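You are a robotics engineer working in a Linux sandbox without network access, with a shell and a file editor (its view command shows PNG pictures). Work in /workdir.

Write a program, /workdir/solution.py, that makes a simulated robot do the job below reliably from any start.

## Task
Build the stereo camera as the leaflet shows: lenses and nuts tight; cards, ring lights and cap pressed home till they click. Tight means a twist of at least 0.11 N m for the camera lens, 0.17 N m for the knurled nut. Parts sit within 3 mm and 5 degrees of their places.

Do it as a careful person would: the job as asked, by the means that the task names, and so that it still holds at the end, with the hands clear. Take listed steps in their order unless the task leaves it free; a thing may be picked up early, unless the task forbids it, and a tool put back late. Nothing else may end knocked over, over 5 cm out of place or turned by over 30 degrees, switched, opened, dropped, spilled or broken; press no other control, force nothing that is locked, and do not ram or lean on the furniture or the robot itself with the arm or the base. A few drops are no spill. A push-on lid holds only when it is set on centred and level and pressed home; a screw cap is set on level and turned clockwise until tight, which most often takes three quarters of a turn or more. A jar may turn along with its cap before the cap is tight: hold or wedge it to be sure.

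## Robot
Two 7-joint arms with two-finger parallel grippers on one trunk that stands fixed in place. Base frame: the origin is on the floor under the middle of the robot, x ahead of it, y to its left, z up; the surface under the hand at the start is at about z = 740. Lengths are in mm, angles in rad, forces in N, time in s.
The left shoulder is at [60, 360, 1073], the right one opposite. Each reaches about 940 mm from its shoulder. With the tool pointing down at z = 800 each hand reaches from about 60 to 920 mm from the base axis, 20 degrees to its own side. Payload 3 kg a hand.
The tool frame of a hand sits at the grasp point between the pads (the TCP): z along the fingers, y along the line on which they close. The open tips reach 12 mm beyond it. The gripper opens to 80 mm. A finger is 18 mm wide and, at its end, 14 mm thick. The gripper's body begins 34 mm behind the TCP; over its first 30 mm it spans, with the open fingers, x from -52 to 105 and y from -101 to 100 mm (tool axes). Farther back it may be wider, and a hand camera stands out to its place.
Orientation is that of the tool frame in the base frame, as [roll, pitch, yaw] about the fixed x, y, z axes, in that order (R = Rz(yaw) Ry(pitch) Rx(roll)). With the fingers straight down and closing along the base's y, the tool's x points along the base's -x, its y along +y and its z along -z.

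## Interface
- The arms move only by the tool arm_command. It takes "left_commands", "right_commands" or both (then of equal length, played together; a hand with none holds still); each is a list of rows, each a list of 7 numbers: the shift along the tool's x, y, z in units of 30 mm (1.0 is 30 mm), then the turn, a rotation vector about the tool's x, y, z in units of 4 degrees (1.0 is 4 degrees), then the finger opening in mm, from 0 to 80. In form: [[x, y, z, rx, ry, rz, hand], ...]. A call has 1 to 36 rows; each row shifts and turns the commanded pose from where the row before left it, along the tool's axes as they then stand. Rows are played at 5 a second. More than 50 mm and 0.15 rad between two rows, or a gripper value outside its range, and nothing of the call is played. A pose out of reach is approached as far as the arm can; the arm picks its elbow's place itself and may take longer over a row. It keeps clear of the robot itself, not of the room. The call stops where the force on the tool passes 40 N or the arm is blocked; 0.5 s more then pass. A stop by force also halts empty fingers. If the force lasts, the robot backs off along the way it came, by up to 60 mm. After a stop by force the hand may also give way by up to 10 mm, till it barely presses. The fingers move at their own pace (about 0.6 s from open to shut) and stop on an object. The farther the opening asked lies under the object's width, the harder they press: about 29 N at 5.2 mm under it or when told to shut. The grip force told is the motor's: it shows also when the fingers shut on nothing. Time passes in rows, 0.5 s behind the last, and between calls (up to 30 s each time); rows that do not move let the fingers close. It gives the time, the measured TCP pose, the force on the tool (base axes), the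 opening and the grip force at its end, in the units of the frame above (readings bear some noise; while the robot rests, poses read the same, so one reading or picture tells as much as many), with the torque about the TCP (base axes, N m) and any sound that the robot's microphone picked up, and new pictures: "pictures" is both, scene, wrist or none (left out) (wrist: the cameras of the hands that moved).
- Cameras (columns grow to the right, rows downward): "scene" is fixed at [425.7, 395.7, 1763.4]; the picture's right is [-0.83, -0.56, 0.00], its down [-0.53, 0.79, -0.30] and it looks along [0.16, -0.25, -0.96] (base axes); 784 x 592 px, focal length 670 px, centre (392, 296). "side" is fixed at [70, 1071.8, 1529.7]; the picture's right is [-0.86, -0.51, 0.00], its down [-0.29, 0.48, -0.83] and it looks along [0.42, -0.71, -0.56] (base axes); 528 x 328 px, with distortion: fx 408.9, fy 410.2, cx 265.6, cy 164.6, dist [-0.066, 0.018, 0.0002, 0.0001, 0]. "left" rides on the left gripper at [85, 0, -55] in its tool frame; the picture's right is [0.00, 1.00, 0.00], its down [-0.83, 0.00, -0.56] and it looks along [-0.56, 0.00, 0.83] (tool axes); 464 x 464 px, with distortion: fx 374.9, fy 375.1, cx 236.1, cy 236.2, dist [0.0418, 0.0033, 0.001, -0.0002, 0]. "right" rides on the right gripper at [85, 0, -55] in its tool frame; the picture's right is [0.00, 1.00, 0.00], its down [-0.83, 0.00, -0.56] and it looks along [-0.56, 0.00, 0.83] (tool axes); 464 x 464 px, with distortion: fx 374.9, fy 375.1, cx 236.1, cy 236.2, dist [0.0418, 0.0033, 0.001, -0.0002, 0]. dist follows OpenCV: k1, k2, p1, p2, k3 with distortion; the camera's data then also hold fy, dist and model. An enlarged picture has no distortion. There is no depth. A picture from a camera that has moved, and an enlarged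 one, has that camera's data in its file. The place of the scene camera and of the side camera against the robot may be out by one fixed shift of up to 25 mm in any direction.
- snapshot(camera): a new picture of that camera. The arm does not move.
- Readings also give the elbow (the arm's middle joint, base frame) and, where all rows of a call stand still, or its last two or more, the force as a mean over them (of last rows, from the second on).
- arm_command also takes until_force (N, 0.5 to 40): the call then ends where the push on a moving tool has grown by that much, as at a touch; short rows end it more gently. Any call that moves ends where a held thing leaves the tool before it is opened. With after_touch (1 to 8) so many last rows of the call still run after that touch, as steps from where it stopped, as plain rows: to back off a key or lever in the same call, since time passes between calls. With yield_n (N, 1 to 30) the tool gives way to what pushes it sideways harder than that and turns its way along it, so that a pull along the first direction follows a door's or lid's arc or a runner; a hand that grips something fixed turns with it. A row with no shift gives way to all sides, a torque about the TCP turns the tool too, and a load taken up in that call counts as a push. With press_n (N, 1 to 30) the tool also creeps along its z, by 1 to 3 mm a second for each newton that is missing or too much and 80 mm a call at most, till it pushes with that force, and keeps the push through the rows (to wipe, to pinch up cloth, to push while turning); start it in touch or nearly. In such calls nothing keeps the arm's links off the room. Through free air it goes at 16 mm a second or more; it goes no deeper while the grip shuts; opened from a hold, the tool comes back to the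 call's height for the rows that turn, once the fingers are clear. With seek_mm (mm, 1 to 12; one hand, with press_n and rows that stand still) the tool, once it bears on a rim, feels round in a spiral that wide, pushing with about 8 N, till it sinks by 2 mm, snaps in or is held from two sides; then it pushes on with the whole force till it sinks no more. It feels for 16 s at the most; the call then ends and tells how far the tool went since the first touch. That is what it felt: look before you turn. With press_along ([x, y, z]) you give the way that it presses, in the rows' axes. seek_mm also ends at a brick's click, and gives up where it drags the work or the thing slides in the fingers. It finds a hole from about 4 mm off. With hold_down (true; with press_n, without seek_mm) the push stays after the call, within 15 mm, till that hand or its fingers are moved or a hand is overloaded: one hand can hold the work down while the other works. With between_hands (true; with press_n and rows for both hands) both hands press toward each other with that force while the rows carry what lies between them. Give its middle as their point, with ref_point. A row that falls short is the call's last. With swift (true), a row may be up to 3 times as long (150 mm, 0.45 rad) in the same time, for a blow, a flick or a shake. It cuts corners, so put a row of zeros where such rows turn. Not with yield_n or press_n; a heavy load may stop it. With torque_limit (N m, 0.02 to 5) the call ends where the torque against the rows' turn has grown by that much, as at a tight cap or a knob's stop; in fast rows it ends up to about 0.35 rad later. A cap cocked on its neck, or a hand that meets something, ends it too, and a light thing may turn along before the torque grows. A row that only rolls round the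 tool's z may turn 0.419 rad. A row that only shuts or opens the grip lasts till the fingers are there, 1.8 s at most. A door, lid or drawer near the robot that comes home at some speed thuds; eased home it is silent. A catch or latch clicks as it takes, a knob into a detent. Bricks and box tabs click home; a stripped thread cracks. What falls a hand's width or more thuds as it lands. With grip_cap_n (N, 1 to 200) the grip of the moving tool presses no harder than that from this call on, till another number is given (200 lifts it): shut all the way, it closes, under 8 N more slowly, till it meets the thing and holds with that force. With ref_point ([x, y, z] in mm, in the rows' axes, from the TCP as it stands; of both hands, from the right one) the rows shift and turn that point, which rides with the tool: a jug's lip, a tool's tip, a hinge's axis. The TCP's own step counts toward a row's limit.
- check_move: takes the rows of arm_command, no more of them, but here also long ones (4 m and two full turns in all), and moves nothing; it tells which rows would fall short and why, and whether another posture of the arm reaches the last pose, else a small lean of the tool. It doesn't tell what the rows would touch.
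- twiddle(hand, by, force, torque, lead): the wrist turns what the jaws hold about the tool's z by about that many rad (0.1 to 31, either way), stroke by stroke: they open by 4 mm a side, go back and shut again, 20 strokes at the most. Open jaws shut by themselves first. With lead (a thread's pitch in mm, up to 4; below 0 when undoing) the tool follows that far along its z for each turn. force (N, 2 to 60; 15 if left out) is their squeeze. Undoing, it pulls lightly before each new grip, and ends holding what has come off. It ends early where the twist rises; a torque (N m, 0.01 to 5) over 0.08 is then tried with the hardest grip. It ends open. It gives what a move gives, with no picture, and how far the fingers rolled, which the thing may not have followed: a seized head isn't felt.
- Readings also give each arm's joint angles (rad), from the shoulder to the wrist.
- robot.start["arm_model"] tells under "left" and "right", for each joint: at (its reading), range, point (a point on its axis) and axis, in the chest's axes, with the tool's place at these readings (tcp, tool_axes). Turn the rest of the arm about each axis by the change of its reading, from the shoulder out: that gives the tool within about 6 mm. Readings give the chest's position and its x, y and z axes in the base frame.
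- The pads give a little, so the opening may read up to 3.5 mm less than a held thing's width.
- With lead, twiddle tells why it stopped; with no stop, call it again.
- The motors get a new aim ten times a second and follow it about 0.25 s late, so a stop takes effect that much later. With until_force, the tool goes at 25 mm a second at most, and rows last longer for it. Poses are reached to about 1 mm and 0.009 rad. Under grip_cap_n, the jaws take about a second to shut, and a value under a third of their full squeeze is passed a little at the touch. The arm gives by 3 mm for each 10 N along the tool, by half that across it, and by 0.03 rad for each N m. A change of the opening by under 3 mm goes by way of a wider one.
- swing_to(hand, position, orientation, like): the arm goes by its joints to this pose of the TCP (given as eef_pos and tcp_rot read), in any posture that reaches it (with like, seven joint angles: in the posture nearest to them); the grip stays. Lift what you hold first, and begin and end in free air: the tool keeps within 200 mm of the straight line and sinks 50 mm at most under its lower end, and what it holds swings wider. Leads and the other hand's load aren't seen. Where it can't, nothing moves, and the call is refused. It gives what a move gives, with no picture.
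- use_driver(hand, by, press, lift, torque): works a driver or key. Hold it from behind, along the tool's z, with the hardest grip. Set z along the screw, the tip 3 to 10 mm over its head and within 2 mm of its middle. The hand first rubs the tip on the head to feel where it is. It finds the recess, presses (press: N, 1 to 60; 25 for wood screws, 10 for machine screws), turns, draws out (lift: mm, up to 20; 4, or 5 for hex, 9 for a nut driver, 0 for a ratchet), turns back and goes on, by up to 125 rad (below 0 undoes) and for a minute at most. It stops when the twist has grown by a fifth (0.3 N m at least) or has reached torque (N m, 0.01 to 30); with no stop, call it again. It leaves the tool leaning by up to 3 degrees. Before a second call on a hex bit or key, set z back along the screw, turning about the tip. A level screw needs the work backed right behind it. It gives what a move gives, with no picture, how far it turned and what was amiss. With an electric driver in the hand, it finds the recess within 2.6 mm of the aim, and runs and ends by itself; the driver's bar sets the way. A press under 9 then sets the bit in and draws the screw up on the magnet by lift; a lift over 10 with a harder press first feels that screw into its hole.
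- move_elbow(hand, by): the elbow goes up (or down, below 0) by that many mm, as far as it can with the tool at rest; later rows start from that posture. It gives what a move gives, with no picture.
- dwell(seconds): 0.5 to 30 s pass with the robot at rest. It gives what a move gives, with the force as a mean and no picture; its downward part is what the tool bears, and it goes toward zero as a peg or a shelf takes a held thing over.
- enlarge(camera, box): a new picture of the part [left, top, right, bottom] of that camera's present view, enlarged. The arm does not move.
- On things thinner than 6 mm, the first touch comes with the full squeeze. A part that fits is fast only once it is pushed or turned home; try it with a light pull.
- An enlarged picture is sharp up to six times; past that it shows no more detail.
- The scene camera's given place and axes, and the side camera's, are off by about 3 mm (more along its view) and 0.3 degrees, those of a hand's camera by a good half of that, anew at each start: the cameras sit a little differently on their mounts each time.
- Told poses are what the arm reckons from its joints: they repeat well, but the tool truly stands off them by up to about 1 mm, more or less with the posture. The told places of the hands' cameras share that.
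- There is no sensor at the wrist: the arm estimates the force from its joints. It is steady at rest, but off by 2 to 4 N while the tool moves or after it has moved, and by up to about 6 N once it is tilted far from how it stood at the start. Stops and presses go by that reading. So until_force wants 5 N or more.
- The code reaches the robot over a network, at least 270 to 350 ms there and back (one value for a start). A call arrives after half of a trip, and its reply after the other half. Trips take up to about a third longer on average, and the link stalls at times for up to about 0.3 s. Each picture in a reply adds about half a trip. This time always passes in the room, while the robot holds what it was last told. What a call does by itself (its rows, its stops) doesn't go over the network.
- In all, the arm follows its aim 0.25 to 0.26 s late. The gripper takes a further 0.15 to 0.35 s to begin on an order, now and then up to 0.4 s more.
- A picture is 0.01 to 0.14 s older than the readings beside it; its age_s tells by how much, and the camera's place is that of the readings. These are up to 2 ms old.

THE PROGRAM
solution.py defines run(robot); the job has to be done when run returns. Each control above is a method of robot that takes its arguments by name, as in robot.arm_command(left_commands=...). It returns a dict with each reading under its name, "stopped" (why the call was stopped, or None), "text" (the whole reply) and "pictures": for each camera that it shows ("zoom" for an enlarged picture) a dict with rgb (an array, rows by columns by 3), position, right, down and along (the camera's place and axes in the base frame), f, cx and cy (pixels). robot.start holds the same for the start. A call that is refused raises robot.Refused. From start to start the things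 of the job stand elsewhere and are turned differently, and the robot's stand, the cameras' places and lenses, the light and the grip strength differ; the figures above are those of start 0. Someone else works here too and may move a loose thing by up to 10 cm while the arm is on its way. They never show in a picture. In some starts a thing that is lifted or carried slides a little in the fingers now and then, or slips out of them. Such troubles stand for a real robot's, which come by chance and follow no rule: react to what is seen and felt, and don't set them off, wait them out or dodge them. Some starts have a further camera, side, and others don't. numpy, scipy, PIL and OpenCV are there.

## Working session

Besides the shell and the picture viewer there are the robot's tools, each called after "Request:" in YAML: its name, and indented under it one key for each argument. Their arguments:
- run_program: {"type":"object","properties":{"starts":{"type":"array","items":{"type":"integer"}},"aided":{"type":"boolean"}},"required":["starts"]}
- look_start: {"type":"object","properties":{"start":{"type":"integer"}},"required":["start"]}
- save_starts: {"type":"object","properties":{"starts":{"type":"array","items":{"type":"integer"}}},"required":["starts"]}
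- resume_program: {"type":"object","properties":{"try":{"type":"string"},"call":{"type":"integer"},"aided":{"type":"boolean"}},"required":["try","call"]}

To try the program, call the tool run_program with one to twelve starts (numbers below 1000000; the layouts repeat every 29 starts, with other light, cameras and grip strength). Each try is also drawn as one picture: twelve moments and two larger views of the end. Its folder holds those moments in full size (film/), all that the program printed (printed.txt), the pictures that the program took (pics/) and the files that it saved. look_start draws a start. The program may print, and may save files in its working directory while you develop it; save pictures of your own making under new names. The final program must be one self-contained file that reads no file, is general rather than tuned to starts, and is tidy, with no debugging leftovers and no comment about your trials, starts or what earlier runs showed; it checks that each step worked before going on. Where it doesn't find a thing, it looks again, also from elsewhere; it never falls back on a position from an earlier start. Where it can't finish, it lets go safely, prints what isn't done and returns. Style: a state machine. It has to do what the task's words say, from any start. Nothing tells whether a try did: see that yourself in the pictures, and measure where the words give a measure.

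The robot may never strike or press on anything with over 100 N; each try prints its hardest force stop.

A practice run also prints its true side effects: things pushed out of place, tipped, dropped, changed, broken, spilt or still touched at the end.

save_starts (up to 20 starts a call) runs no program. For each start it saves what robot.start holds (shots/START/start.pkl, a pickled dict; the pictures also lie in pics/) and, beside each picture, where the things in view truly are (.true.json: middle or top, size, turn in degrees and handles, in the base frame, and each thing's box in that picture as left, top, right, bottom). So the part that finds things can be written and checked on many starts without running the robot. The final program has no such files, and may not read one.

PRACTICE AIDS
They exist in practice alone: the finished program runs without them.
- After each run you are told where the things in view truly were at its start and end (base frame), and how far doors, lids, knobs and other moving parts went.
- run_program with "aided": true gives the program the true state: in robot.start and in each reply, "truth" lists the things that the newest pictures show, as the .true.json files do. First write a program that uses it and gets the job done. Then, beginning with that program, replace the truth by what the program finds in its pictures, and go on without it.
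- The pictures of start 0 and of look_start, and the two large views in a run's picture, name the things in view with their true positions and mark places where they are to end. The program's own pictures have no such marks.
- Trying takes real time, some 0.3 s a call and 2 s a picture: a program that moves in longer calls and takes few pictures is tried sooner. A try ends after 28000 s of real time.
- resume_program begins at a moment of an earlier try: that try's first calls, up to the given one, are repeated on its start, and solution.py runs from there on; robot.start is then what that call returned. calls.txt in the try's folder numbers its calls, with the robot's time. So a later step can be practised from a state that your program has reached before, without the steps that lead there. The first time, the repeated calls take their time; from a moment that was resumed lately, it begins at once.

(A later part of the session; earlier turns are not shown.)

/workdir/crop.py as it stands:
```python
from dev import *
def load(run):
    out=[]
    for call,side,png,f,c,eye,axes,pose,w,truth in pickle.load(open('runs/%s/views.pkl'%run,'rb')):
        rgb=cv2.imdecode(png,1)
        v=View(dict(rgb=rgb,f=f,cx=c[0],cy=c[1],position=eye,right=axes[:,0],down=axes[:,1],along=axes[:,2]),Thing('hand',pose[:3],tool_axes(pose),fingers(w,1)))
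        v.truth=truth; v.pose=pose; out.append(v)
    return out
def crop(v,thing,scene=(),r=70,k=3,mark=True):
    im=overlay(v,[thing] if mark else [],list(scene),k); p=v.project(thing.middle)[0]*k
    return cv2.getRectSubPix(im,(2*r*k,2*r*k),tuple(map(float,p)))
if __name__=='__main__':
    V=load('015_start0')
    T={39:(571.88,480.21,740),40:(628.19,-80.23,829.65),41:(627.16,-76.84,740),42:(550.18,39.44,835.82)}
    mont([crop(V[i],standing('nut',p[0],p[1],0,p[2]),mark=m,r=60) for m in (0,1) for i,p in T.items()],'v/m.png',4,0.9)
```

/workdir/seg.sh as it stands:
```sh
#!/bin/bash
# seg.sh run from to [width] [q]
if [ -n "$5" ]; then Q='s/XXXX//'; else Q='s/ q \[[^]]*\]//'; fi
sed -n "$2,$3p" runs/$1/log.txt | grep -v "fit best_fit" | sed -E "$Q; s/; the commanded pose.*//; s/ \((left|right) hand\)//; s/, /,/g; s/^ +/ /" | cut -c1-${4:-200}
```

Request:
run_program:
  starts: [155,156,157,158,159,160,161,162,163,164,165,166]

```text
start 155: the program ran to its end; ended at 993 s after 331 calls; force stops 0; side effects: none; picture: runs/040_start155/film.png
truly, at the start (base frame, mm): camera base middle [589.0, 37.0, 752.0], turned -89.0 degrees; camera cube middle [578.0, 299.0, 759.0], turned -24.0 degrees; camera cube middle [454.0, 84.0, 759.0], turned 129.0 degrees; pattern projector middle [746.0, 287.0, 771.0], turned 178.0 degrees; camera hood middle [691.0, 72.0, 782.0], turned -87.0 degrees; lens filter middle [775.0, -12.0, 747.0], turned 100.0 degrees; lens filter middle [508.0, -6.0, 747.0], turned 142.0 degrees; image card middle [675.0, 310.0, 769.0], turned -90.0 degrees; power card middle [675.0, 370.0, 769.0], turned -90.0 degrees; camera lens middle [679.0, -324.0, 755.0], turned 136.0 degrees; camera lens middle [606.0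, -253.0, 755.0], turned -80.0 degrees; knurled nut middle [493.0, 374.0, 748.0], turned 179.0 degrees; ring light middle [730.0, -150.0, 749.0], turned 12.0 degrees; knurled nut middle [651.0, 456.0, 748.0], turned -41.0 degrees; ring light middle [440.0, -120.0, 749.0], turned 150.0 degrees; projector cap middle [426.0, -27.0, 747.0], turned -173.0 degrees
truly, at the end (base frame, mm): camera base middle [589.0, 39.0, 752.0], turned -91.0 degrees; camera cube middle [588.0, -36.0, 771.0], turned -90.0 degrees; camera cube middle [590.0, 114.0, 771.0], turned 89.0 degrees; pattern projector middle [589.0, 39.0, 783.0], turned 89.0 degrees; camera hood middle [589.0, 40.0, 794.0], turned -91.0 degrees; lens filter middle [591.0, 114.0, 837.0], turned 148.0 degrees; lens filter middle [588.0, -36.0, 837.0], turned -178.0 degrees; image card middle [589.0, 77.0, 776.0], turned -90.0 degrees; power card middle [589.0, 1.0, 776.0], turned -90.0 degrees; camera lens middle [590.0, 114.0, 801.0], turned -138.0 degrees; camera lens middle [588.0, -36.0, 801.0], turned -23.0 degrees; knurled nut middle [588.0, -101.0, 765.0], turned -159.0 degrees; ring light middle [588.0, -35.0, 839.0], turned 27.0 degrees; knurled nut middle [590.0, 179.0, 765.0], turned -101.0 degrees; ring light middle [590.0, 115.0, 839.0], turned 164.0 degrees; projector cap middle [589.0, 40.0, 838.0], turned -158.0 degrees

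start 156: the program ran to its end; ended at 1447 s after 801 calls; force stops 0; side effects: none; picture: runs/040_start156/film.png
truly, at the start (base frame, mm): camera base middle [734.0, 41.0, 752.0], turned -90.0 degrees; camera cube middle [674.0, 356.0, 759.0], turned 101.0 degrees; camera cube middle [657.0, 152.0, 759.0], turned 107.0 degrees; pattern projector middle [921.0, 412.0, 771.0], turned -159.0 degrees; camera hood middle [882.0, 66.0, 782.0], turned 95.0 degrees; lens filter middle [628.0, -239.0, 747.0], turned 90.0 degrees; lens filter middle [600.0, -299.0, 747.0], turned -27.0 degrees; image card middle [825.0, 310.0, 769.0], turned -90.0 degrees; power card middle [825.0, 370.0, 769.0], turned -90.0 degrees; camera lens middle [717.0, -214.0, 755.0], turned 127.0 degrees; camera lens middle [867.0, -304.0, 755.0], turned 98.0 degrees; knurled nut middle [593.0, 172.0, 748.0], turned 101.0 degrees; ring light middle [617.0, -4.0, 749.0], turned 78.0 degrees; knurled nut middle [597.0, 252.0, 748.0], turned 45.0 degrees; ring light middle [825.0, -221.0, 749.0], turned -9.0 degrees; projector cap middle [787.0, -343.0, 747.0], turned 24.0 degrees
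truly, at the end (base frame, mm): camera base middle [734.0, 41.0, 752.0], turned -90.0 degrees; camera cube middle [674.0, 356.0, 759.0], turned 101.0 degrees; camera cube middle [203.0, -52.0, 61.0], turned 38.0 degrees; pattern projector middle [734.0, 41.0, 783.0], turned -90.0 degrees; camera hood middle [882.0, 66.0, 782.0], turned 95.0 degrees; lens filter middle [628.0, -239.0, 747.0], turned 90.0 degrees; lens filter middle [600.0, -299.0, 747.0], turned -27.0 degrees; image card middle [734.0, 79.0, 776.0], turned -90.0 degrees; power card middle [734.0, 3.0, 776.0], turned -90.0 degrees; camera lens middle [717.0, -214.0, 755.0], turned 127.0 degrees; camera lens middle [867.0, -304.0, 755.0], turned 98.0 degrees; knurled nut middle [593.0, 172.0, 748.0], turned 101.0 degrees; ring light middle [617.0, -4.0, 749.0], turned 78.0 degrees; knurled nut middle [597.0, 252.0, 748.0], turned 45.0 degrees; ring light middle [825.0, -221.0, 749.0], turned -9.0 degrees; projector cap middle [787.0, -343.0, 747.0], turned 24.0 degrees
Setback: the cube has left the fingers
Setback: the cube is not where it was thought to be
Setback: the cube is not where it was thought to be
Setback: the cube is not where it was thought to be
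Setback: the cube is not where it was thought to be
Setback: the cube is not where it was thought to be
Setback: the cube is not where it was thought to be
Setback: the cube is not where it was thought to be
Setback: the cube is not where it was thought to be
Setback: the cube is not where it was thought to be
Setback: the cube is not where it was thought to be
Setback: the cube is not where it was thought to be
Setback: the cube is not where it was thought to be
Setback: the cube is not where it was thought to be
Setback: the cube is not where it was thought to be
Setback: the cube is not where it was thought to be
Setback: the cube is not where it was thought to be
Not done: cube
Not done: cube
Not done: lens
Not done: lens
Not done: hood
Not done: nut
Not done: nut
Not done: filter
Not done: filter
Not done: ring light
Not done: ring light
Not done: cap

start 157: the program ran to its end; ended at 2163 s after 1069 calls; force stops 0; side effects: sc nut1 on the floor; picture: runs/040_start157/film.png
truly, at the start (base frame, mm): camera base middle [603.0, 144.0, 752.0], turned -78.0 degrees; camera cube middle [730.0, 557.0, 759.0], turned -139.0 degrees; camera cube middle [620.0, 529.0, 759.0], turned 55.0 degrees; pattern projector middle [790.0, 507.0, 771.0], turned -126.0 degrees; camera hood middle [737.0, 93.0, 782.0], turned -98.0 degrees; lens filter middle [601.0, -304.0, 747.0], turned 175.0 degrees; lens filter middle [837.0, 59.0, 747.0], turned -157.0 degrees; image card middle [725.0, 410.0, 769.0], turned -90.0 degrees; power card middle [725.0, 470.0, 769.0], turned -90.0 degrees; camera lens middle [699.0, -150.0, 755.0], turned -83.0 degrees; camera lens middle [748.0, -235.0, 755.0], turned -31.0 degrees; knurled nut middle [474.0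, 140.0, 748.0], turned 129.0 degrees; ring light middle [792.0, -130.0, 749.0], turned -115.0 degrees; knurled nut middle [691.0, 351.0, 748.0], turned -178.0 degrees; ring light middle [511.0, -119.0, 749.0], turned 92.0 degrees; projector cap middle [484.0, 51.0, 747.0], turned 50.0 degrees
truly, at the end (base frame, mm): camera base middle [600.0, 144.0, 752.0], turned -79.0 degrees; camera cube middle [614.0, 70.0, 771.0], turned -169.0 degrees; camera cube middle [586.0, 217.0, 771.0], turned 11.0 degrees; pattern projector middle [600.0, 144.0, 783.0], turned 101.0 degrees; camera hood middle [600.0, 145.0, 794.0], turned -79.0 degrees; lens filter middle [601.0, -304.0, 747.0], turned 175.0 degrees; lens filter middle [837.0, 59.0, 747.0], turned -157.0 degrees; image card middle [592.0, 181.0, 776.0], turned -79.0 degrees; power card middle [607.0, 107.0, 776.0], turned -79.0 degrees; camera lens middle [586.0, 217.0, 801.0], turned -15.0 degrees; camera lens middle [614.0, 70.0, 801.0], turned 36.0 degrees; knurled nut middle [573.0, 281.0, 765.0], turned 65.0 degrees; ring light middle [628.0, -201.0, 749.0], turned -100.0 degrees; knurled nut middle [123.0, 2147.0, 12.0], turned 31.0 degrees; ring light middle [511.0, -119.0, 749.0], turned 92.0 degrees; projector cap middle [484.0, 51.0, 747.0], turned 50.0 degrees
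Setback: the nut has left the fingers
Setback: the nut is not where it was thought to be
Setback: the nut is not where it was thought to be
Setback: the nut is not where it was thought to be
Setback: the nut is not where it was thought to be
Setback: the nut is not where it was thought to be
Setback: the nut is not where it was thought to be
Setback: the nut is not where it was thought to be
Setback: the nut is not where it was thought to be
Setback: the nut is not where it was thought to be
Setback: the nut is not where it was thought to be
Setback: the nut is not where it was thought to be
Setback: the nut is not where it was thought to be
Setback: the nut is not where it was thought to be
Setback: the nut is not where it was thought to be
Setback: the nut is not where it was thought to be
Setback: the nut is not where it was thought to be
Setback: the nut is not where it was thought to be
Setback: the nut is not where it was thought to be
Setback: the nut is not where it was thought to be
Setback: the nut is not where it was thought to be
Setback: the nut is not where it was thought to be
Setback: the nut is not where it was thought to be
Setback: the nut is not where it was thought to be
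Setback: the nut is not where it was thought to be
Not done: nut
Not done: filter
Not done: filter
Not done: ring light
Not done: ring light
Not done: cap

start 158: the program ran to its end; ended at 1127 s after 404 calls; force stops 0; side effects: none; picture: runs/040_start158/film.png
truly, at the start (base frame, mm): camera base middle [588.0, 37.0, 752.0], turned -73.0 degrees; camera cube middle [533.0, 345.0, 759.0], turned -87.0 degrees; camera cube middle [819.0, 274.0, 759.0], turned -100.0 degrees; pattern projector middle [714.0, 124.0, 771.0], turned -157.0 degrees; camera hood middle [776.0, 54.0, 782.0], turned -90.0 degrees; lens filter middle [726.0, -139.0, 747.0], turned 22.0 degrees; lens filter middle [556.0, -443.0, 747.0], turned 48.0 degrees; image card middle [725.0, 310.0, 769.0], turned -90.0 degrees; power card middle [725.0, 370.0, 769.0], turned -90.0 degrees; camera lens middle [468.0, 58.0, 755.0], turned 142.0 degrees; camera lens middle [600.0, -178.0, 755.0], turned 15.0 degrees; knurled nut middle [643.0, 283.0, 748.0], turned -122.0 degrees; ring light middle [543.0, -297.0, 749.0], turned -143.0 degrees; knurled nut middle [574.0, 242.0, 748.0], turned 130.0 degrees; ring light middle [715.0, -352.0, 749.0], turned -94.0 degrees; projector cap middle [786.0, -146.0, 747.0], turned 147.0 degrees
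truly, at the end (base frame, mm): camera base middle [587.0, 41.0, 752.0], turned -75.0 degrees; camera cube middle [567.0, 113.0, 771.0], turned -75.0 degrees; camera cube middle [606.0, -32.0, 771.0], turned -165.0 degrees; pattern projector middle [587.0, 41.0, 783.0], turned 105.0 degrees; camera hood middle [587.0, 42.0, 794.0], turned -75.0 degrees; lens filter middle [606.0, -31.0, 837.0], turned -8.0 degrees; lens filter middle [568.0, 114.0, 837.0], turned 107.0 degrees; image card middle [577.0, 77.0, 776.0], turned 105.0 degrees; power card middle [597.0, 4.0, 776.0], turned 105.0 degrees; camera lens middle [606.0, -32.0, 801.0], turned -148.0 degrees; camera lens middle [567.0, 113.0, 801.0], turned 87.0 degrees; knurled nut middle [550.0, 176.0, 765.0], turned -129.0 degrees; ring light middle [607.0, -31.0, 839.0], turned -114.0 degrees; knurled nut middle [623.0, -94.0, 765.0], turned -85.0 degrees; ring light middle [568.0, 114.0, 839.0], turned -34.0 degrees; projector cap middle [587.0, 42.0, 838.0], turned -165.0 degrees
Setback: the lens has left the fingers
Setback: the fingers did not get hold of the cap

start 159: the program ran to its end; ended at 1067 s after 390 calls; force stops 0; side effects: none; picture: runs/040_start159/film.png
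truly, at the start (base frame, mm): camera base middle [583.0, 170.0, 752.0], turned 93.0 degrees; camera cube middle [520.0, 418.0, 759.0], turned 84.0 degrees; camera cube middle [692.0, 305.0, 759.0], turned 39.0 degrees; pattern projector middle [798.0, 539.0, 771.0], turned 107.0 degrees; camera hood middle [776.0, 114.0, 782.0], turned -88.0 degrees; lens filter middle [843.0, -302.0, 747.0], turned -88.0 degrees; lens filter middle [762.0, -258.0, 747.0], turned 18.0 degrees; image card middle [775.0, 360.0, 769.0], turned -90.0 degrees; power card middle [775.0, 420.0, 769.0], turned -90.0 degrees; camera lens middle [650.0, -196.0, 755.0], turned 18.0 degrees; camera lens middle [673.0, -53.0, 755.0], turned -68.0 degrees; knurled nut middle [690.0, 365.0, 748.0], turned -13.0 degrees; ring light middle [891.0, 130.0, 749.0], turned 156.0 degrees; knurled nut middle [860.0, 219.0, 748.0], turned -76.0 degrees; ring light middle [748.0, -187.0, 749.0], turned -96.0 degrees; projector cap middle [620.0, -137.0, 747.0], turned -126.0 degrees
truly, at the end (base frame, mm): camera base middle [582.0, 168.0, 752.0], turned 93.0 degrees; camera cube middle [579.0, 244.0, 771.0], turned 3.0 degrees; camera cube middle [586.0, 94.0, 771.0], turned 3.0 degrees; pattern projector middle [583.0, 169.0, 783.0], turned 93.0 degrees; camera hood middle [582.0, 167.0, 794.0], turned -87.0 degrees; lens filter middle [580.0, 242.0, 837.0], turned -57.0 degrees; lens filter middle [586.0, 93.0, 837.0], turned 49.0 degrees; image card middle [584.0, 130.0, 776.0], turned -87.0 degrees; power card middle [580.0, 206.0, 776.0], turned -87.0 degrees; camera lens middle [579.0, 244.0, 801.0], turned 99.0 degrees; camera lens middle [586.0, 94.0, 801.0], turned -25.0 degrees; knurled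 nut middle [589.0, 29.0, 765.0], turned -1.0 degrees; ring light middle [579.0, 242.0, 839.0], turned 143.0 degrees; knurled nut middle [575.0, 308.0, 765.0], turned -116.0 degrees; ring light middle [586.0, 92.0, 839.0], turned -63.0 degrees; projector cap middle [582.0, 167.0, 838.0], turned -108.0 degrees
Setback: the fingers did not get hold of the lens
Setback: the lens is not where it was thought to be

start 160: the program ran to its end; ended at 940 s after 321 calls; force stops 0; side effects: none; picture: runs/040_start160/film.png
truly, at the start (base frame, mm): camera base middle [685.0, 78.0, 752.0], turned 92.0 degrees; camera cube middle [845.0, 264.0, 759.0], turned -154.0 degrees; camera cube middle [606.0, 180.0, 759.0], turned 22.0 degrees; pattern projector middle [652.0, 351.0, 771.0], turned 61.0 degrees; camera hood middle [867.0, -53.0, 782.0], turned 91.0 degrees; lens filter middle [678.0, -312.0, 747.0], turned -87.0 degrees; lens filter middle [750.0, -248.0, 747.0], turned 61.0 degrees; image card middle [775.0, 260.0, 769.0], turned -90.0 degrees; power card middle [775.0, 320.0, 769.0], turned -90.0 degrees; camera lens middle [550.0, 30.0, 755.0], turned 160.0 degrees; camera lens middle [621.0, -269.0, 755.0], turned 93.0 degrees; knurled nut middle [722.0, 418.0, 748.0], turned 136.0 degrees; ring light middle [627.0, -452.0, 749.0], turned 102.0 degrees; knurled nut middle [528.0, 95.0, 748.0], turned 125.0 degrees; ring light middle [779.0, -105.0, 749.0], turned -10.0 degrees; projector cap middle [667.0, -168.0, 747.0], turned 155.0 degrees
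truly, at the end (base frame, mm): camera base middle [687.0, 77.0, 752.0], turned 90.0 degrees; camera cube middle [687.0, 152.0, 771.0], turned 90.0 degrees; camera cube middle [687.0, 2.0, 771.0], turned 0.0 degrees; pattern projector middle [687.0, 77.0, 783.0], turned 90.0 degrees; camera hood middle [687.0, 76.0, 794.0], turned 89.0 degrees; lens filter middle [685.0, 1.0, 837.0], turned -58.0 degrees; lens filter middle [688.0, 152.0, 837.0], turned 60.0 degrees; image card middle [686.0, 39.0, 776.0], turned -90.0 degrees; power card middle [687.0, 115.0, 776.0], turned -90.0 degrees; camera lens middle [687.0, 152.0, 801.0], turned -131.0 degrees; camera lens middle [687.0, 2.0, 801.0], turned 149.0 degrees; knurled nut middle [687.0, 217.0, 765.0], turned 104.0 degrees; ring light middle [686.0, 1.0, 839.0], turned 146.0 degrees; knurled nut middle [686.0, -63.0, 765.0], turned 175.0 degrees; ring light middle [688.0, 151.0, 839.0], turned -25.0 degrees; projector cap middle [687.0, 76.0, 838.0], turned -160.0 degrees

start 161: the program ran to its end; ended at 1219 s after 469 calls; force stops 0; side effects: none; picture: runs/040_start161/film.png
truly, at the start (base frame, mm): camera base middle [713.0, 119.0, 752.0], turned -83.0 degrees; camera cube middle [681.0, 381.0, 759.0], turned 28.0 degrees; camera cube middle [738.0, 480.0, 759.0], turned 33.0 degrees; pattern projector middle [624.0, 414.0, 771.0], turned 30.0 degrees; camera hood middle [915.0, 141.0, 782.0], turned 108.0 degrees; lens filter middle [586.0, 134.0, 747.0], turned 6.0 degrees; lens filter middle [648.0, -101.0, 747.0], turned -22.0 degrees; image card middle [825.0, 410.0, 769.0], turned -90.0 degrees; power card middle [825.0, 470.0, 769.0], turned -90.0 degrees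; camera lens middle [873.0, -59.0, 755.0], turned -52.0 degrees; camera lens middle [615.0, -203.0, 755.0], turned 47.0 degrees; knurled nut middle [617.0, 267.0, 748.0], turned 50.0 degrees; ring light middle [572.0, 7.0, 749.0], turned 150.0 degrees; knurled nut middle [662.0, 518.0, 748.0], turned -86.0 degrees; ring light middle [643.0, -336.0, 749.0], turned 76.0 degrees; projector cap middle [695.0, -200.0, 747.0], turned -49.0 degrees
truly, at the end (base frame, mm): camera base middle [716.0, 122.0, 752.0], turned -85.0 degrees; camera cube middle [709.0, 196.0, 771.0], turned 5.0 degrees; camera cube middle [721.0, 47.0, 771.0], turned 5.0 degrees; pattern projector middle [715.0, 122.0, 783.0], turned -85.0 degrees; camera hood middle [716.0, 123.0, 794.0], turned 95.0 degrees; lens filter middle [723.0, 48.0, 837.0], turned -35.0 degrees; lens filter middle [710.0, 198.0, 837.0], turned 23.0 degrees; image card middle [712.0, 160.0, 776.0], turned -85.0 degrees; power card middle [719.0, 84.0, 776.0], turned -85.0 degrees; camera lens middle [721.0, 47.0, 801.0], turned 29.0 degrees; camera lens middle [709.0, 196.0, 801.0], turned 121.0 degrees; knurled nut middle [727.0, -17.0, 765.0], turned 134.0 degrees; ring light middle [709.0, 198.0, 839.0], turned 169.0 degrees; knurled nut middle [704.0, 262.0, 765.0], turned 19.0 degrees; ring light middle [722.0, 48.0, 839.0], turned 110.0 degrees; projector cap middle [716.0, 123.0, 838.0], turned -44.0 degrees
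Setback: the green card has left the fingers
Setback: the nut has left the fingers
Setback: the nut has left the fingers

start 162: the program ran to its end; ended at 1202 s after 457 calls; force stops 0; side effects: none; picture: runs/040_start162/film.png
truly, at the start (base frame, mm): camera base middle [606.0, 1.0, 752.0], turned -95.0 degrees; camera cube middle [559.0, 297.0, 759.0], turned 48.0 degrees; camera cube middle [582.0, 236.0, 759.0], turned -160.0 degrees; pattern projector middle [565.0, 360.0, 771.0], turned 126.0 degrees; camera hood middle [733.0, -84.0, 782.0], turned -82.0 degrees; lens filter middle [537.0, -355.0, 747.0], turned -18.0 degrees; lens filter middle [845.0, -134.0, 747.0], turned 87.0 degrees; image card middle [725.0, 260.0, 769.0], turned -90.0 degrees; power card middle [725.0, 320.0, 769.0], turned -90.0 degrees; camera lens middle [481.0, 15.0, 755.0], turned -170.0 degrees; camera lens middle [499.0, -426.0, 755.0], turned -156.0 degrees; knurled nut middle [611.0, 423.0, 748.0], turned 15.0 degrees; ring light middle [455.0, -102.0, 749.0], turned -143.0 degrees; knurled nut middle [830.0, 145.0, 748.0], turned -66.0 degrees; ring light middle [807.0, -327.0, 749.0], turned 61.0 degrees; projector cap middle [607.0, -361.0, 747.0], turned -38.0 degrees
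truly, at the end (base frame, mm): camera base middle [606.0, 0.0, 752.0], turned -95.0 degrees; camera cube middle [599.0, -75.0, 771.0], turned -5.0 degrees; camera cube middle [613.0, 74.0, 771.0], turned 174.0 degrees; pattern projector middle [606.0, -1.0, 783.0], turned 85.0 degrees; camera hood middle [607.0, 0.0, 794.0], turned -95.0 degrees; lens filter middle [614.0, 76.0, 837.0], turned 21.0 degrees; lens filter middle [600.0, -74.0, 837.0], turned 126.0 degrees; image card middle [610.0, 37.0, 776.0], turned -95.0 degrees; power card middle [603.0, -38.0, 776.0], turned -95.0 degrees; camera lens middle [599.0, -75.0, 801.0], turned -165.0 degrees; camera lens middle [613.0, 74.0, 801.0], turned -57.0 degrees; knurled nut middle [593.0, -140.0, 765.0], turned -43.0 degrees; ring light middle [614.0, 75.0, 839.0], turned -133.0 degrees; knurled nut middle [619.0, 139.0, 765.0], turned -108.0 degrees; ring light middle [600.0, -74.0, 839.0], turned 25.0 degrees; projector cap middle [607.0, 0.0, 838.0], turned 1.0 degrees
Setback: the hood has left the fingers
Setback: the cube has left the fingers
Setback: the nut has left the fingers
Setback: the ring light has left the fingers

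start 163: the program ran to its end; ended at 1075 s after 389 calls; force stops 0; side effects: none; picture: runs/040_start163/film.png
truly, at the start (base frame, mm): camera base middle [613.0, -29.0, 752.0], turned -95.0 degrees; camera cube middle [607.0, 249.0, 759.0], turned -26.0 degrees; camera cube middle [835.0, 184.0, 759.0], turned 31.0 degrees; pattern projector middle [830.0, 328.0, 771.0], turned -153.0 degrees; camera hood middle [711.0, 42.0, 782.0], turned -91.0 degrees; lens filter middle [507.0, -235.0, 747.0], turned 113.0 degrees; lens filter middle [819.0, 56.0, 747.0], turned 57.0 degrees; image card middle [725.0, 310.0, 769.0], turned -90.0 degrees; power card middle [725.0, 370.0, 769.0], turned -90.0 degrees; camera lens middle [613.0, -267.0, 755.0], turned -102.0 degrees; camera lens middle [497.0, -83.0, 755.0], turned 99.0 degrees; knurled nut middle [614.0, 169.0, 748.0], turned 106.0 degrees; ring light middle [811.0, -117.0, 749.0], turned 79.0 degrees; knurled nut middle [621.0, 325.0, 748.0], turned 31.0 degrees; ring light middle [741.0, -291.0, 749.0], turned 123.0 degrees; projector cap middle [800.0, -28.0, 747.0], turned 0.0 degrees
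truly, at the end (base frame, mm): camera base middle [612.0, -28.0, 752.0], turned -96.0 degrees; camera cube middle [604.0, -103.0, 771.0], turned -96.0 degrees; camera cube middle [620.0, 47.0, 771.0], turned -6.0 degrees; pattern projector middle [612.0, -28.0, 783.0], turned 84.0 degrees; camera hood middle [613.0, -27.0, 794.0], turned -96.0 degrees; lens filter middle [621.0, 47.0, 837.0], turned 136.0 degrees; lens filter middle [605.0, -102.0, 837.0], turned 6.0 degrees; image card middle [616.0, 10.0, 776.0], turned -96.0 degrees; power card middle [608.0, -66.0, 776.0], turned -96.0 degrees; camera lens middle [604.0, -103.0, 801.0], turned -52.0 degrees; camera lens middle [620.0, 47.0, 801.0], turned 148.0 degrees; knurled nut middle [597.0, -167.0, 765.0], turned 123.0 degrees; ring light middle [605.0, -102.0, 839.0], turned 118.0 degrees; knurled nut middle [627.0, 111.0, 765.0], turned -11.0 degrees; ring light middle [621.0, 48.0, 839.0], turned 160.0 degrees; projector cap middle [613.0, -27.0, 838.0], turned 54.0 degrees
Setback: the fingers did not get hold of the nut
Setback: the nut is not where it was thought to be

start 164: the program ran to its end; ended at 1392 s after 492 calls; force stops 0; side effects: none; picture: runs/040_start164/film.png
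truly, at the start (base frame, mm): camera base middle [624.0, 139.0, 752.0], turned 91.0 degrees; camera cube middle [514.0, 9.0, 759.0], turned -67.0 degrees; camera cube middle [533.0, 326.0, 759.0], turned 139.0 degrees; pattern projector middle [480.0, 384.0, 771.0], turned -136.0 degrees; camera hood middle [764.0, 178.0, 782.0], turned -103.0 degrees; lens filter middle [691.0, -69.0, 747.0], turned 177.0 degrees; lens filter middle [736.0, -238.0, 747.0], turned -5.0 degrees; image card middle [725.0, 360.0, 769.0], turned -90.0 degrees; power card middle [725.0, 420.0, 769.0], turned -90.0 degrees; camera lens middle [832.0, -117.0, 755.0], turned 83.0 degrees; camera lens middle [645.0, -182.0, 755.0], turned -21.0 degrees; knurled nut middle [581.0, 488.0, 748.0], turned -143.0 degrees; ring light middle [806.0, -29.0, 749.0], turned 71.0 degrees; knurled nut middle [483.0, 175.0, 748.0], turned 119.0 degrees; ring light middle [491.0, -153.0, 749.0], turned 12.0 degrees; projector cap middle [568.0, -117.0, 747.0], turned 33.0 degrees
truly, at the end (base frame, mm): camera base middle [626.0, 140.0, 752.0], turned 90.0 degrees; camera cube middle [626.0, 215.0, 771.0], turned -90.0 degrees; camera cube middle [627.0, 65.0, 771.0], turned 90.0 degrees; pattern projector middle [627.0, 140.0, 783.0], turned 90.0 degrees; camera hood middle [626.0, 139.0, 794.0], turned -90.0 degrees; lens filter middle [626.0, 214.0, 837.0], turned -153.0 degrees; lens filter middle [626.0, 65.0, 837.0], turned -6.0 degrees; image card middle [626.0, 102.0, 776.0], turned -89.0 degrees; power card middle [626.0, 178.0, 776.0], turned -90.0 degrees; camera lens middle [626.0, 215.0, 801.0], turned -130.0 degrees; camera lens middle [627.0, 65.0, 801.0], turned 36.0 degrees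; knurled nut middle [626.0, 280.0, 765.0], turned 166.0 degrees; ring light middle [626.0, 214.0, 839.0], turned 117.0 degrees; knurled nut middle [627.0, 0.0, 765.0], turned 162.0 degrees; ring light middle [627.0, 64.0, 839.0], turned 28.0 degrees; projector cap middle [626.0, 139.0, 838.0], turned 34.0 degrees
Setback: the nut does not get tight
Setback: the filter has left the fingers

start 165: the program ran to its end; ended at 1169 s after 413 calls; force stops 0; side effects: none; picture: runs/040_start165/film.png
truly, at the start (base frame, mm): camera base middle [680.0, 0.0, 752.0], turned -90.0 degrees; camera cube middle [598.0, 195.0, 759.0], turned 180.0 degrees; camera cube middle [571.0, 422.0, 759.0], turned 97.0 degrees; pattern projector middle [777.0, 159.0, 771.0], turned -167.0 degrees; camera hood middle [869.0, 30.0, 782.0], turned 85.0 degrees; lens filter middle [595.0, -311.0, 747.0], turned 0.0 degrees; lens filter middle [771.0, -308.0, 747.0], turned 157.0 degrees; image card middle [775.0, 260.0, 769.0], turned -90.0 degrees; power card middle [775.0, 320.0, 769.0], turned -90.0 degrees; camera lens middle [651.0, -302.0, 755.0], turned -151.0 degrees; camera lens middle [596.0, -47.0, 755.0], turned 134.0 degrees; knurled nut middle [536.0, 210.0, 748.0], turned -171.0 degrees; ring light middle [595.0, -220.0, 749.0], turned -132.0 degrees; knurled nut middle [546.0, 65.0, 748.0], turned -115.0 degrees; ring light middle [642.0, -429.0, 749.0], turned -162.0 degrees; projector cap middle [751.0, -12.0, 747.0], turned 93.0 degrees
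truly, at the end (base frame, mm): camera base middle [681.0, -3.0, 752.0], turned -91.0 degrees; camera cube middle [682.0, 72.0, 771.0], turned 179.0 degrees; camera cube middle [679.0, -77.0, 771.0], turned -2.0 degrees; pattern projector middle [681.0, -3.0, 783.0], turned 89.0 degrees; camera hood middle [681.0, -2.0, 794.0], turned 89.0 degrees; lens filter middle [680.0, -76.0, 837.0], turned 29.0 degrees; lens filter middle [683.0, 73.0, 837.0], turned -175.0 degrees; image card middle [681.0, 35.0, 776.0], turned -92.0 degrees; power card middle [680.0, -41.0, 776.0], turned -91.0 degrees; camera lens middle [682.0, 72.0, 801.0], turned -82.0 degrees; camera lens middle [679.0, -77.0, 801.0], turned -158.0 degrees; knurled nut middle [677.0, -143.0, 765.0], turned -143.0 degrees; ring light middle [683.0, 73.0, 839.0], turned -133.0 degrees; knurled nut middle [684.0, 137.0, 765.0], turned -126.0 degrees; ring light middle [679.0, -77.0, 839.0], turned -148.0 degrees; projector cap middle [681.0, -2.0, 838.0], turned 61.0 degrees
Setback: the cube has left the fingers

start 166: the program ran to its end; ended at 996 s after 349 calls; force stops 0; side effects: none; picture: runs/040_start166/film.png
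truly, at the start (base frame, mm): camera base middle [560.0, 179.0, 752.0], turned -91.0 degrees; camera cube middle [443.0, 510.0, 759.0], turned 4.0 degrees; camera cube middle [421.0, 413.0, 759.0], turned 83.0 degrees; pattern projector middle [583.0, 680.0, 771.0], turned 26.0 degrees; camera hood middle [704.0, 245.0, 782.0], turned -70.0 degrees; lens filter middle [508.0, -34.0, 747.0], turned 155.0 degrees; lens filter middle [696.0, -8.0, 747.0], turned -77.0 degrees; image card middle [675.0, 460.0, 769.0], turned -90.0 degrees; power card middle [675.0, 520.0, 769.0], turned -90.0 degrees; camera lens middle [455.0, -124.0, 755.0], turned 145.0 degrees; camera lens middle [438.0, 249.0, 755.0], turned -33.0 degrees; knurled nut middle [590.0, 384.0, 748.0], turned 22.0 degrees; ring light middle [545.0, -163.0, 749.0], turned -54.0 degrees; knurled nut middle [789.0, 460.0, 748.0], turned 178.0 degrees; ring light middle [462.0, 57.0, 749.0], turned -176.0 degrees; projector cap middle [699.0, -106.0, 747.0], turned -89.0 degrees
truly, at the end (base frame, mm): camera base middle [559.0, 177.0, 752.0], turned -92.0 degrees; camera cube middle [561.0, 252.0, 771.0], turned -92.0 degrees; camera cube middle [557.0, 102.0, 771.0], turned -1.0 degrees; pattern projector middle [559.0, 178.0, 783.0], turned -92.0 degrees; camera hood middle [558.0, 178.0, 794.0], turned -91.0 degrees; lens filter middle [556.0, 102.0, 837.0], turned 165.0 degrees; lens filter middle [561.0, 253.0, 837.0], turned -64.0 degrees; image card middle [560.0, 215.0, 776.0], turned -91.0 degrees; power card middle [558.0, 139.0, 776.0], turned -91.0 degrees; camera lens middle [557.0, 102.0, 801.0], turned -161.0 degrees; camera lens middle [561.0, 252.0, 801.0], turned 7.0 degrees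; knurled nut middle [555.0, 37.0, 765.0], turned 74.0 degrees; ring light middle [560.0, 253.0, 839.0], turned -25.0 degrees; knurled nut middle [562.0, 317.0, 765.0], turned 148.0 degrees; ring light middle [557.0, 103.0, 839.0], turned -133.0 degrees; projector cap middle [558.0, 178.0, 838.0], turned -46.0 degrees
```

```bash
cd /workdir; grep -n -E "^(!!|end|   (plan|identify|likeliest))" runs/040_start156/log.txt | cut -c1-200 | head -12;  grep -n -E "^(!!|end|   (plan|identify|likeliest))" runs/040_start157/log.txt | cut -c1-200 | sed -n '9,200p' | grep -v -E "likeliest|not where"; cat slips.py drops.py | head -70
```

```text
33:   plan left green card step 9.7 [825.23, 309.97, 784.0, -0.28, 0.0, 0.0] -> [734.54, 79.53, 791.0, -0.5, 0.0, 0.0] cost 0.82 cpu 0.47
72:   plan left blue card step 9.7 [825.8, 370.49, 784.0, 1.71, 0.0, 0.0] -> [733.43, 4.21, 790.85, -0.55, 0.0, 0.0] cost 0.92 cpu 0.35
111:   plan left projector step 33.8 [922.7, 412.15, 779.73, -158.13, 26.0, 0.0] -> [734.24, 41.88, 791.66, -90.46, 26.0, 0.0] cost 7.91 cpu 0.34
149:   plan left cube step 29.7 [657.37, 152.15, 765.0, -71.5, 0.0, 0.0] -> [734.39, 117.47, 777.29, -90.5, 0.0, 0.0] cost 2.11 cpu 0.34
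160:!! carry Setback the cube has left the fingers 
180:   likeliest cube 6 merit 0.10 [1072.0, -80.0, 758.8] 
205:   likeliest cube 16 merit 0.21 [736.0, -652.0, 758.8] 
217:   identify cube sure 0.00 [750.28, -695.7, 762.07] lean 115 guess [736.0, -652.0, 758.8] 
218:!! examine Setback the cube is not where it was thought to be 
239:   likeliest cube 6 merit 0.11 [1092.0, -84.0, 758.8] 
266:   likeliest cube 16 merit 0.11 [772.0, -644.0, 758.8] 
278:   identify cube sure 0.00 [765.68, -667.93, 750.28] lean 87 guess [772.0, -644.0, 758.8] 
374:   plan left hood step 53.8 [821.12, 327.99, 805.0, -128.24, 0.0, 0.0] -> [602.52, 142.67, 817.26, -78.16, 0.0, 0.0] cost 0.38 cpu 0.21
420:   plan left nut step 24.2 [690.2, 348.44, 757.23, -50.0, -26.0, 0.0] -> [574.37, 280.15, 774.65, -40.26, -26.0, 0.0] cost 8.55 cpu 0.34
453:!! ratchet Setback the nut has left the fingers 
488:   identify nut sure 0.00 [573.06, 275.27, 748.1] lean 180 guess [572.2, 280.94, 765.0] 
521:   identify nut sure 0.26 [1033.43, 248.61, 758.29] lean 90 guess [1090.29, 244.82, 748.0] 
554:   identify nut sure 0.48 [808.18, -124.52, 752.08] lean 90 guess [816.0, -120.0, 748.0] 
556:   plan right ring light relocate 53.4 [788.91, -131.75, 755.5, 45.0, 0.0, 0.0] -> [628.0, -200.0, 755.5, 60.0, 0.0, 0.0] cost 8.55 cpu 3.23
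581:   plan right nut tumble 24.2 [810.09, -123.94, 753.5, 16.87, 0.0, 0.0] -> [724.0, -136.0, 753.5, 76.87, -0.0, 0.0] cost 27.18 cpu 1.16
594:   identify nut sure 0.00 [808.23, -129.69, 764.94] lean 90 guess [808.18, -124.52, 752.08] 
629:   identify nut sure 0.45 [968.82, 251.95, 761.76] lean 90 guess [952.0, 256.0, 748.0] 
663:   identify nut sure 0.24 [1033.42, 250.19, 769.13] lean 180 guess [1024.0, 256.0, 748.0] 
722:   identify nut sure 0.19 [996.47, 252.97, 774.32] lean 147 guess [988.0, 256.0, 748.0] 
755:   identify nut sure 0.29 [993.3, -161.15, 756.05] lean 90 guess [932.0, -164.0, 748.0] 
790:   identify nut sure 0.73 [474.75, 140.24, 748.1] lean 0 guess [480.0, 148.0, 748.0] 
792:   plan left nut relocate 24.2 [471.3, 136.95, 754.5, 0.0, 0.0, 0.0] -> [724.0, 184.0, 754.5, -130.0, 0.0, 0.0] cost 19.11 cpu 1.75
817:   plan left nut step 24.2 [724.03, 183.79, 757.23, -119.92, -26.0, 0.0] -> [574.22, 280.25, 774.16, -39.65, -26.0, 0.0] cost 8.63 cpu 0.39
880:   plan right nut step 24.2 [474.75, 140.24, 757.33, 52.27, -26.0, 0.0] -> [628.58, 6.42, 774.06, 139.22, -26.0, 0.0] cost 8.43 cpu 0.25
897:   identify nut sure 0.00 [416.1, 143.33, 754.25] lean 162 guess [474.75, 140.24, 748.1] 
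930:   identify nut sure 0.44 [1077.8, 248.44, 765.31] lean 90 guess [1089.95, 244.52, 748.0] 
964:   identify nut sure 0.38 [987.62, 252.18, 755.57] lean 101 guess [952.0, 256.0, 748.0] 
997:   identify nut sure 0.36 [973.81, -161.12, 766.89] lean 90 guess [932.0, -164.0, 748.0] 
1032:   identify nut sure 0.32 [1043.4, 248.42, 762.43] lean 90 guess [1036.0, 256.0, 748.0] 
1066:   identify nut sure 0.25 [1016.1, 249.84, 761.71] lean 0 guess [1000.0, 256.0, 748.0] 
1124:   identify nut sure 0.27 [526.98, -113.59, 752.12] lean 90 guess [516.0, -92.0, 748.0] 
1185:   identify nut sure 0.12 [493.57, -130.69, 752.16] lean 90 guess [500.0, -128.0, 765.8] 
1246:   identify nut sure 0.00 [703.35, -562.24, 745.87] lean 174 guess [700.0, -552.0, 748.0] 
1282:   identify nut sure 0.28 [1008.38, -157.9, 761.88] lean 90 guess [1000.0, -168.0, 748.0] 
1341:   identify nut sure 0.14 [934.58, -561.0, 748.1] lean 180 guess [956.0, -556.0, 748.0] 
1400:   identify nut sure 0.01 [417.57, -62.86, 752.12] lean 90 guess [428.0, -60.0, 748.0] 
1461:   identify nut sure 0.03 [417.51, -117.47, 752.08] lean 90 guess [428.0, -116.0, 748.0] 
1524:   identify nut sure 0.00 [411.98, -27.46, 757.31] lean 136 guess [432.0, -24.0, 748.0] 
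1585:   identify nut sure 0.18 [1042.02, -158.22, 760.08] lean 90 guess [1036.0, -164.0, 748.0] 
1644:   identify nut sure 0.12 [937.25, -570.92, 752.01] lean 90 guess [1004.0, -560.0, 748.0] 
1707:   identify nut sure 0.33 [1078.78, -157.29, 755.91] lean 90 guess [1116.0, -164.0, 748.0] 
1714:end 2162.7 9
import re, glob, sys, ast, numpy as np
for f in sorted(glob.glob('runs/0[12]*/log.txt')):
    if '018' in f: continue
    L = open(f).read().split('\n'); plan = None
    for i, l in enumerate(L):
        if l.startswith('   plan'): plan = l
        if l.startswith('!!') and 'left the fingers' in l:
            m = [x for x in L[i-3:i] if x.startswith('   . ')][-1]
            pos = re.search(r'\[([-\d., ]+)\]', m).group(1)
            kind = re.search(r'the (.*) has left', l).group(1)
            nxt = next((x for x in L[i:i+120] if x.startswith(('   identify '+kind, '   likeliest '+kind)) and 'truth' in x), '')
            t = re.search(r'truth (\[.*?\]).*tilt (\d+)', nxt)
            p = np.array(ast.literal_eval('['+pos+']'))
            pl = re.findall(r'\[([-\d., ]+)\]', plan)
            a, b = [np.array(ast.literal_eval('['+x+']')) for x in pl[:2]]
            row = re.search(r'row (\d+)', m); n = m.split()[4]
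            d = np.array(ast.literal_eval(t.group(1))) if t else None
            print(f[5:-8], l.split()[1], kind, 'pick', a[[0,1,3,4]].round(), 'to', b[:2].round(), 'at', p.round(), 'row', row and row.group(1), '/', n, 'landed', d, t and t.group(2), 'off', None if d is None else (d-p)[:2].round())
from crop import *
RUNS=[0,2,3,4,5,6,10,11,13,14,15,16]
def cases(s):
    V=load('018_start%d'%s); D=pickle.load(open('runs/018_start%d/tags.pkl'%s,'rb'))
    sv=[V[i] for i,t in D['tags'] if t=='survey']; C=[]
    rest=[(i,t) for i,t in D['tags'] if t!='survey']
    for k in range(0,len(rest),3): C.append((rest[k][1],[V[i] for i,_ in rest[k:k+3]]))
    return sv,C,D,V
if __name__=='__main__':
    import collections
    G=collections.defaultdict(list)
    for s in RUNS:
        sv,C,D,V=cases(s)
        for t,vs in C:
            v=vs[0]; p=v.project(np.array(t['centre']))[0]
            im=cv2.getRectSubPix(v.rgb[:,:,::-1].copy(),(130,130),tuple(map(float,p)))
            cv2.putText(im,'%d t%d z%d'%(s,t['tilt'],t['foot_top_z'][0]-740),(2,12),0,.42,(0,255,255),1)
            G[NAME[t['name']].split()[-1]].append((t['tilt'],im))
    for k,l in G.items(): print(k,sorted(a for a,_ in l))
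    pickle.dump(dict(G),open('/tmp/G.pkl','wb'))
    def pick(k,n):
        l=sorted(G[k],key=lambda x:x[0]); return [l[int(i)][1] for i in np.linspace(0,len(l)-1,n)]
    mont(sum([pick(k,9) for k in ('filter','light','cap','nut','lens','cube')],[]),'v/m.png',9,1.25)
```

```bash
cd /workdir; ./seg.sh 040_start157 420 456 260; ./seg.sh 040_start156 149 163 300; grep -n "== ratchet" -A6 runs/040_start164/log.txt | cut -c1-200 | head -5;  grep -n -E "^(!!|end|   (plan|identify|likeliest))" runs/040_start164/log.txt | cut -c1-200 | sed -n '8,30p'
```

```text
 plan left nut step 24.2 [690.2,348.44,757.23,-50.0,-26.0,0.0] -> [574.37,280.15,774.65,-40.26,-26.0,0.0] cost 8.55 cpu 0.34
== approach 504.5 8
 . 184 507.7 l 7  [689.3,348.8,846.6] F [0.3,-0.1,0.5] Tz -0.06 w 36.8 0.0 
 look 45 [689.3,348.8,846.6,-50.07,-26.01,0.08]
 fit approach nut 1 score 0.89 n 72 moved [2.4,1.89,0.0] [0.0,0.0,0.0] at [692.6,350.33,740.0] 0.0 
== grasp 507.7 8
 . 187 510.2 l 4  [692.7,349.9,775.3] F [0.0,-1.4,0.4] Tz -0.04 w 36.8 0.0 
 . 188 512.1 l 5 {'until': 10} [692.3,350.1,757.1] F [0.5,0.2,-0.9] Tz -0.08 w 36.8 0.1 
 . 189 513.5 l 2 {'grip_': 200} [692.4,350.1,756.6] F [-1.0,0.1,-0.2] Tz -0.11 w 24.3 14.0 
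== carry 513.5 8
 . 190 516.8 l 12  [573.2,280.7,865.7] F [-0.7,-1.2,-0.5] Tz -0.01 w 24.3 13.8 
 look 46 [573.2,280.7,865.7,-40.0,-26.07,-0.18]
 fit locate_assembly base 9 score 0.86 n 377 moved [0.01,-0.0,-0.0] [0.0,0.0,0.01] at [603.05,142.3,740.0] -78.1 
 fit locate_stud stud 1 score 0.84 n 25 moved [-0.85,1.26,0.0] [0.0,0.0,0.0] at [573.26,280.54,757.0] -78.1 
== set_down 516.8 8
 . 192 520.3 l 4  [571.9,280.9,805.0] F [-0.5,0.7,-0.9] Tz -0.16 w 24.3 14.0 
 . 193 521.5 l 1  [571.9,281.2,805.0] F [-0.5,0.7,-0.9] Tz -0.16 w 24.0 26.9 
 . 194 523.1 l 4 {'until': 9} [573.0,281.2,786.6] F [-0.2,-1.0,0.3] Tz -0.11 w 24.0 27.3 
 . 195 525.3 l 8 {'until': 6} [571.8,281.3,780.8] F [-0.7,0.0,1.5] Tz -0.1 w 24.0 26.9 ["stopped in row 7: force
== fasten 525.3 8
== start_thread 525.3 8
 . 196 528.5 l 12 {'press': 4} [572.7,281.9,780.9] F [-0.9,-2.2,7.0] Tz -0.07 w 24.0 27.9 
 . 197 530.5 l 2  [571.9,280.9,778.7] F [0.2,-1.0,-0.3] Tz 0.07 w 32.0 0.1 
== ratchet 530.5 8
 . 198 539.9 l 33  [571.5,281.3,778.5] F [0.1,-2.0,0.1] Tz 0.03 w 21.1 0.1 ['heard: thud,thud,thud,thud']
!! ratchet Setback the nut has left the fingers 
== recover 539.9 8
 . 199 542.8 l 8  [571.4,281.6,858.6] F [1.1,-1.7,-1.4] Tz -0.1 w 29.1 0.0 
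 . 200 544.4 r 3  [421.0,-570.4,1039.5] F [-1.3,0.8,1.3] Tz 0.04 w 53.1 0.0 
 plan left cube step 29.7 [657.37,152.15,765.0,-71.5,0.0,0.0] -> [734.39,117.47,777.29,-90.5,0.0,0.0] cost 2.11 cpu 0.34
== approach 133.1 3
 . 72 136.6 l 6  [657.1,152.5,843.5] F [0.0,-1.8,1.7] Tz 0.05 w 42.7 0.0 
 look 21 [657.1,152.5,843.5,-71.71,0.11,-0.09]
 fit approach cube 1 score 0.89 n 296 moved [-0.7,0.6,0.0] [0.0,0.0,-1.72] at [656.67,152.75,740.0] 16.8 
== grasp 136.6 3
 . 75 139.1 l 3  [655.7,152.7,797.9] F [-0.2,-1.3,1.9] Tz -0.13 w 42.7 0.1 
 . 76 141.5 l 8 {'until': 10} [656.5,153.0,764.6] F [0.0,-1.3,0.6] Tz 0.11 w 42.7 0.1 
 . 77 143.2 l 2 {'grip_': 200} [656.5,153.0,764.6] F [0.1,-1.9,1.7] Tz 0.1 w 29.8 16.0 
== carry 143.2 3
 . 78 146.2 l 10  [734.1,118.2,856.3] F [2.2,-0.2,1.4] Tz -0.15 w 26.2 0.1 ['heard: thud','stopped in row 10: the held thing left the tool
!! carry Setback the cube has left the fingers 
== recover 146.2 3
 . 79 148.1 l 3  [734.1,118.4,856.0] F [2.6,-0.8,1.4] Tz -0.11 w 34.2 0.1 
 . 80 149.5 r 3  [419.5,-569.3,1039.8] F [-0.9,-0.2,1.8] Tz 0.07 w 80.1 0.1 
448:== ratchet 549.0 8
449-   . 195 557.9 r 33  [627.1, -2.8, 778.3] F [-1.4, -2.0, -0.1] Tz 0.19 w 24.1 8.2 q [0.2, 0.8, 0.4, 2.0, -0.4, 0.0, -0.2] 
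450-   . 196 568.0 r 33  [627.2, -2.9, 779.0] F [-1.4, -0.5, -0.1] Tz 0.18 w 24.5 10.5 q [0.1, 0.8, 0.4, 2.0, -0.5, 0.0, -0.1] 
451-   . 197 578.8 r 33  [627.2, -2.4, 778.6] F [-1.8, 0.0, 0.2] Tz 0.18 w 24.1 8.3 q [0.1, 0.8, 0.4, 1.9, -0.6, 0.0, -0.0] 
452-   . 198 588.6 r 33  [627.2, -2.5, 778.0] F [0.6, 1.1, 0.1] Tz 0.04 w 24.5 10.3 q [0.1, 0.8, 0.4, 1.9, -0.7, 0.1, 0.0] 
299:   plan right lens relocate 29.2 [831.58, -116.55, 773.88, 30.0, -10.0, 0.0] -> [508.0, 40.0, 773.88, 75.0, -10.0, 0.0] cost 9.98 cpu 0.61
322:   plan left lens step 29.2 [508.54, 40.13, 772.5, -120.06, 0.0, 0.0] -> [621.86, 212.43, 817.71, -18.26, 0.0, 0.0] cost 0.27 cpu 0.28
367:   plan left hood step 53.8 [820.18, 352.59, 805.0, -102.62, 0.0, 0.0] -> [623.94, 139.84, 816.8, -88.22, 0.0, 0.0] cost 0.26 cpu 0.21
412:   plan right nut step 24.2 [480.89, 177.91, 757.23, 60.0, -26.0, 0.0] -> [627.7, -0.42, 774.67, 129.72, -26.0, 0.0] cost 8.36 cpu 0.32
509:   plan left nut step 24.2 [578.59, 491.17, 757.23, -40.0, -26.0, 0.0] -> [624.18, 279.81, 773.83, -51.08, -26.0, 0.0] cost 8.63 cpu 0.15
598:!! tighten Setback the nut does not get tight 
633:   identify nut sure 0.76 [626.05, 279.12, 765.23] lean 0 guess [624.94, 278.84, 764.74] 
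635:   plan left nut resume 24.2 [626.47, 278.48, 774.46, -51.51, -26.0, 0.0] -> [626.47, 278.48, 773.94, -51.51, -26.0, 0.0] cost 6.35 cpu 0.04
703:   plan right filter step 33.1 [737.02, -239.0, 758.5, 60.0, 0.0, 0.0] -> [627.37, 64.92, 848.31, 75.37, 0.0, 0.0] cost 0.04 cpu 0.26
717:!! carry Setback the filter has left the fingers 
749:   identify filter sure 0.88 [701.17, -173.38, 747.1] lean 0 guess [701.1, -174.01, 747.1] 
751:   plan right filter step 33.1 [701.17, -173.38, 758.5, 66.17, 0.0, 0.0] -> [626.91, 66.52, 848.31, 75.51, 0.0, 0.0] cost 0.04 cpu 0.29
787:   plan left filter step 33.1 [691.36, -68.4, 758.5, -90.0, 0.0, 0.0] -> [625.37, 214.64, 848.78, -59.41, 0.0, 0.0] cost 0.46 cpu 0.13
824:   plan left ring light step 53.4 [489.94, -154.27, 755.5, -90.0, 0.0, 0.0] -> [627.18, 66.03, 845.76, -74.65, 0.0, 0.0] cost 0.02 cpu 0.2
867:   plan right ring light step 53.4 [806.18, -28.72, 757.69, 30.0, -18.0, 0.0] -> [626.73, 216.4, 847.77, 75.1, -18.0, 0.0] cost 2.58 cpu 0.11
908:   plan right cap step 29.0 [567.43, -116.55, 755.0, 75.0, 0.0, 0.0] -> [627.41, 139.51, 844.92, 75.45, 0.0, 0.0] cost 0.05 cpu 0.1
949:end 1392.3 15
```

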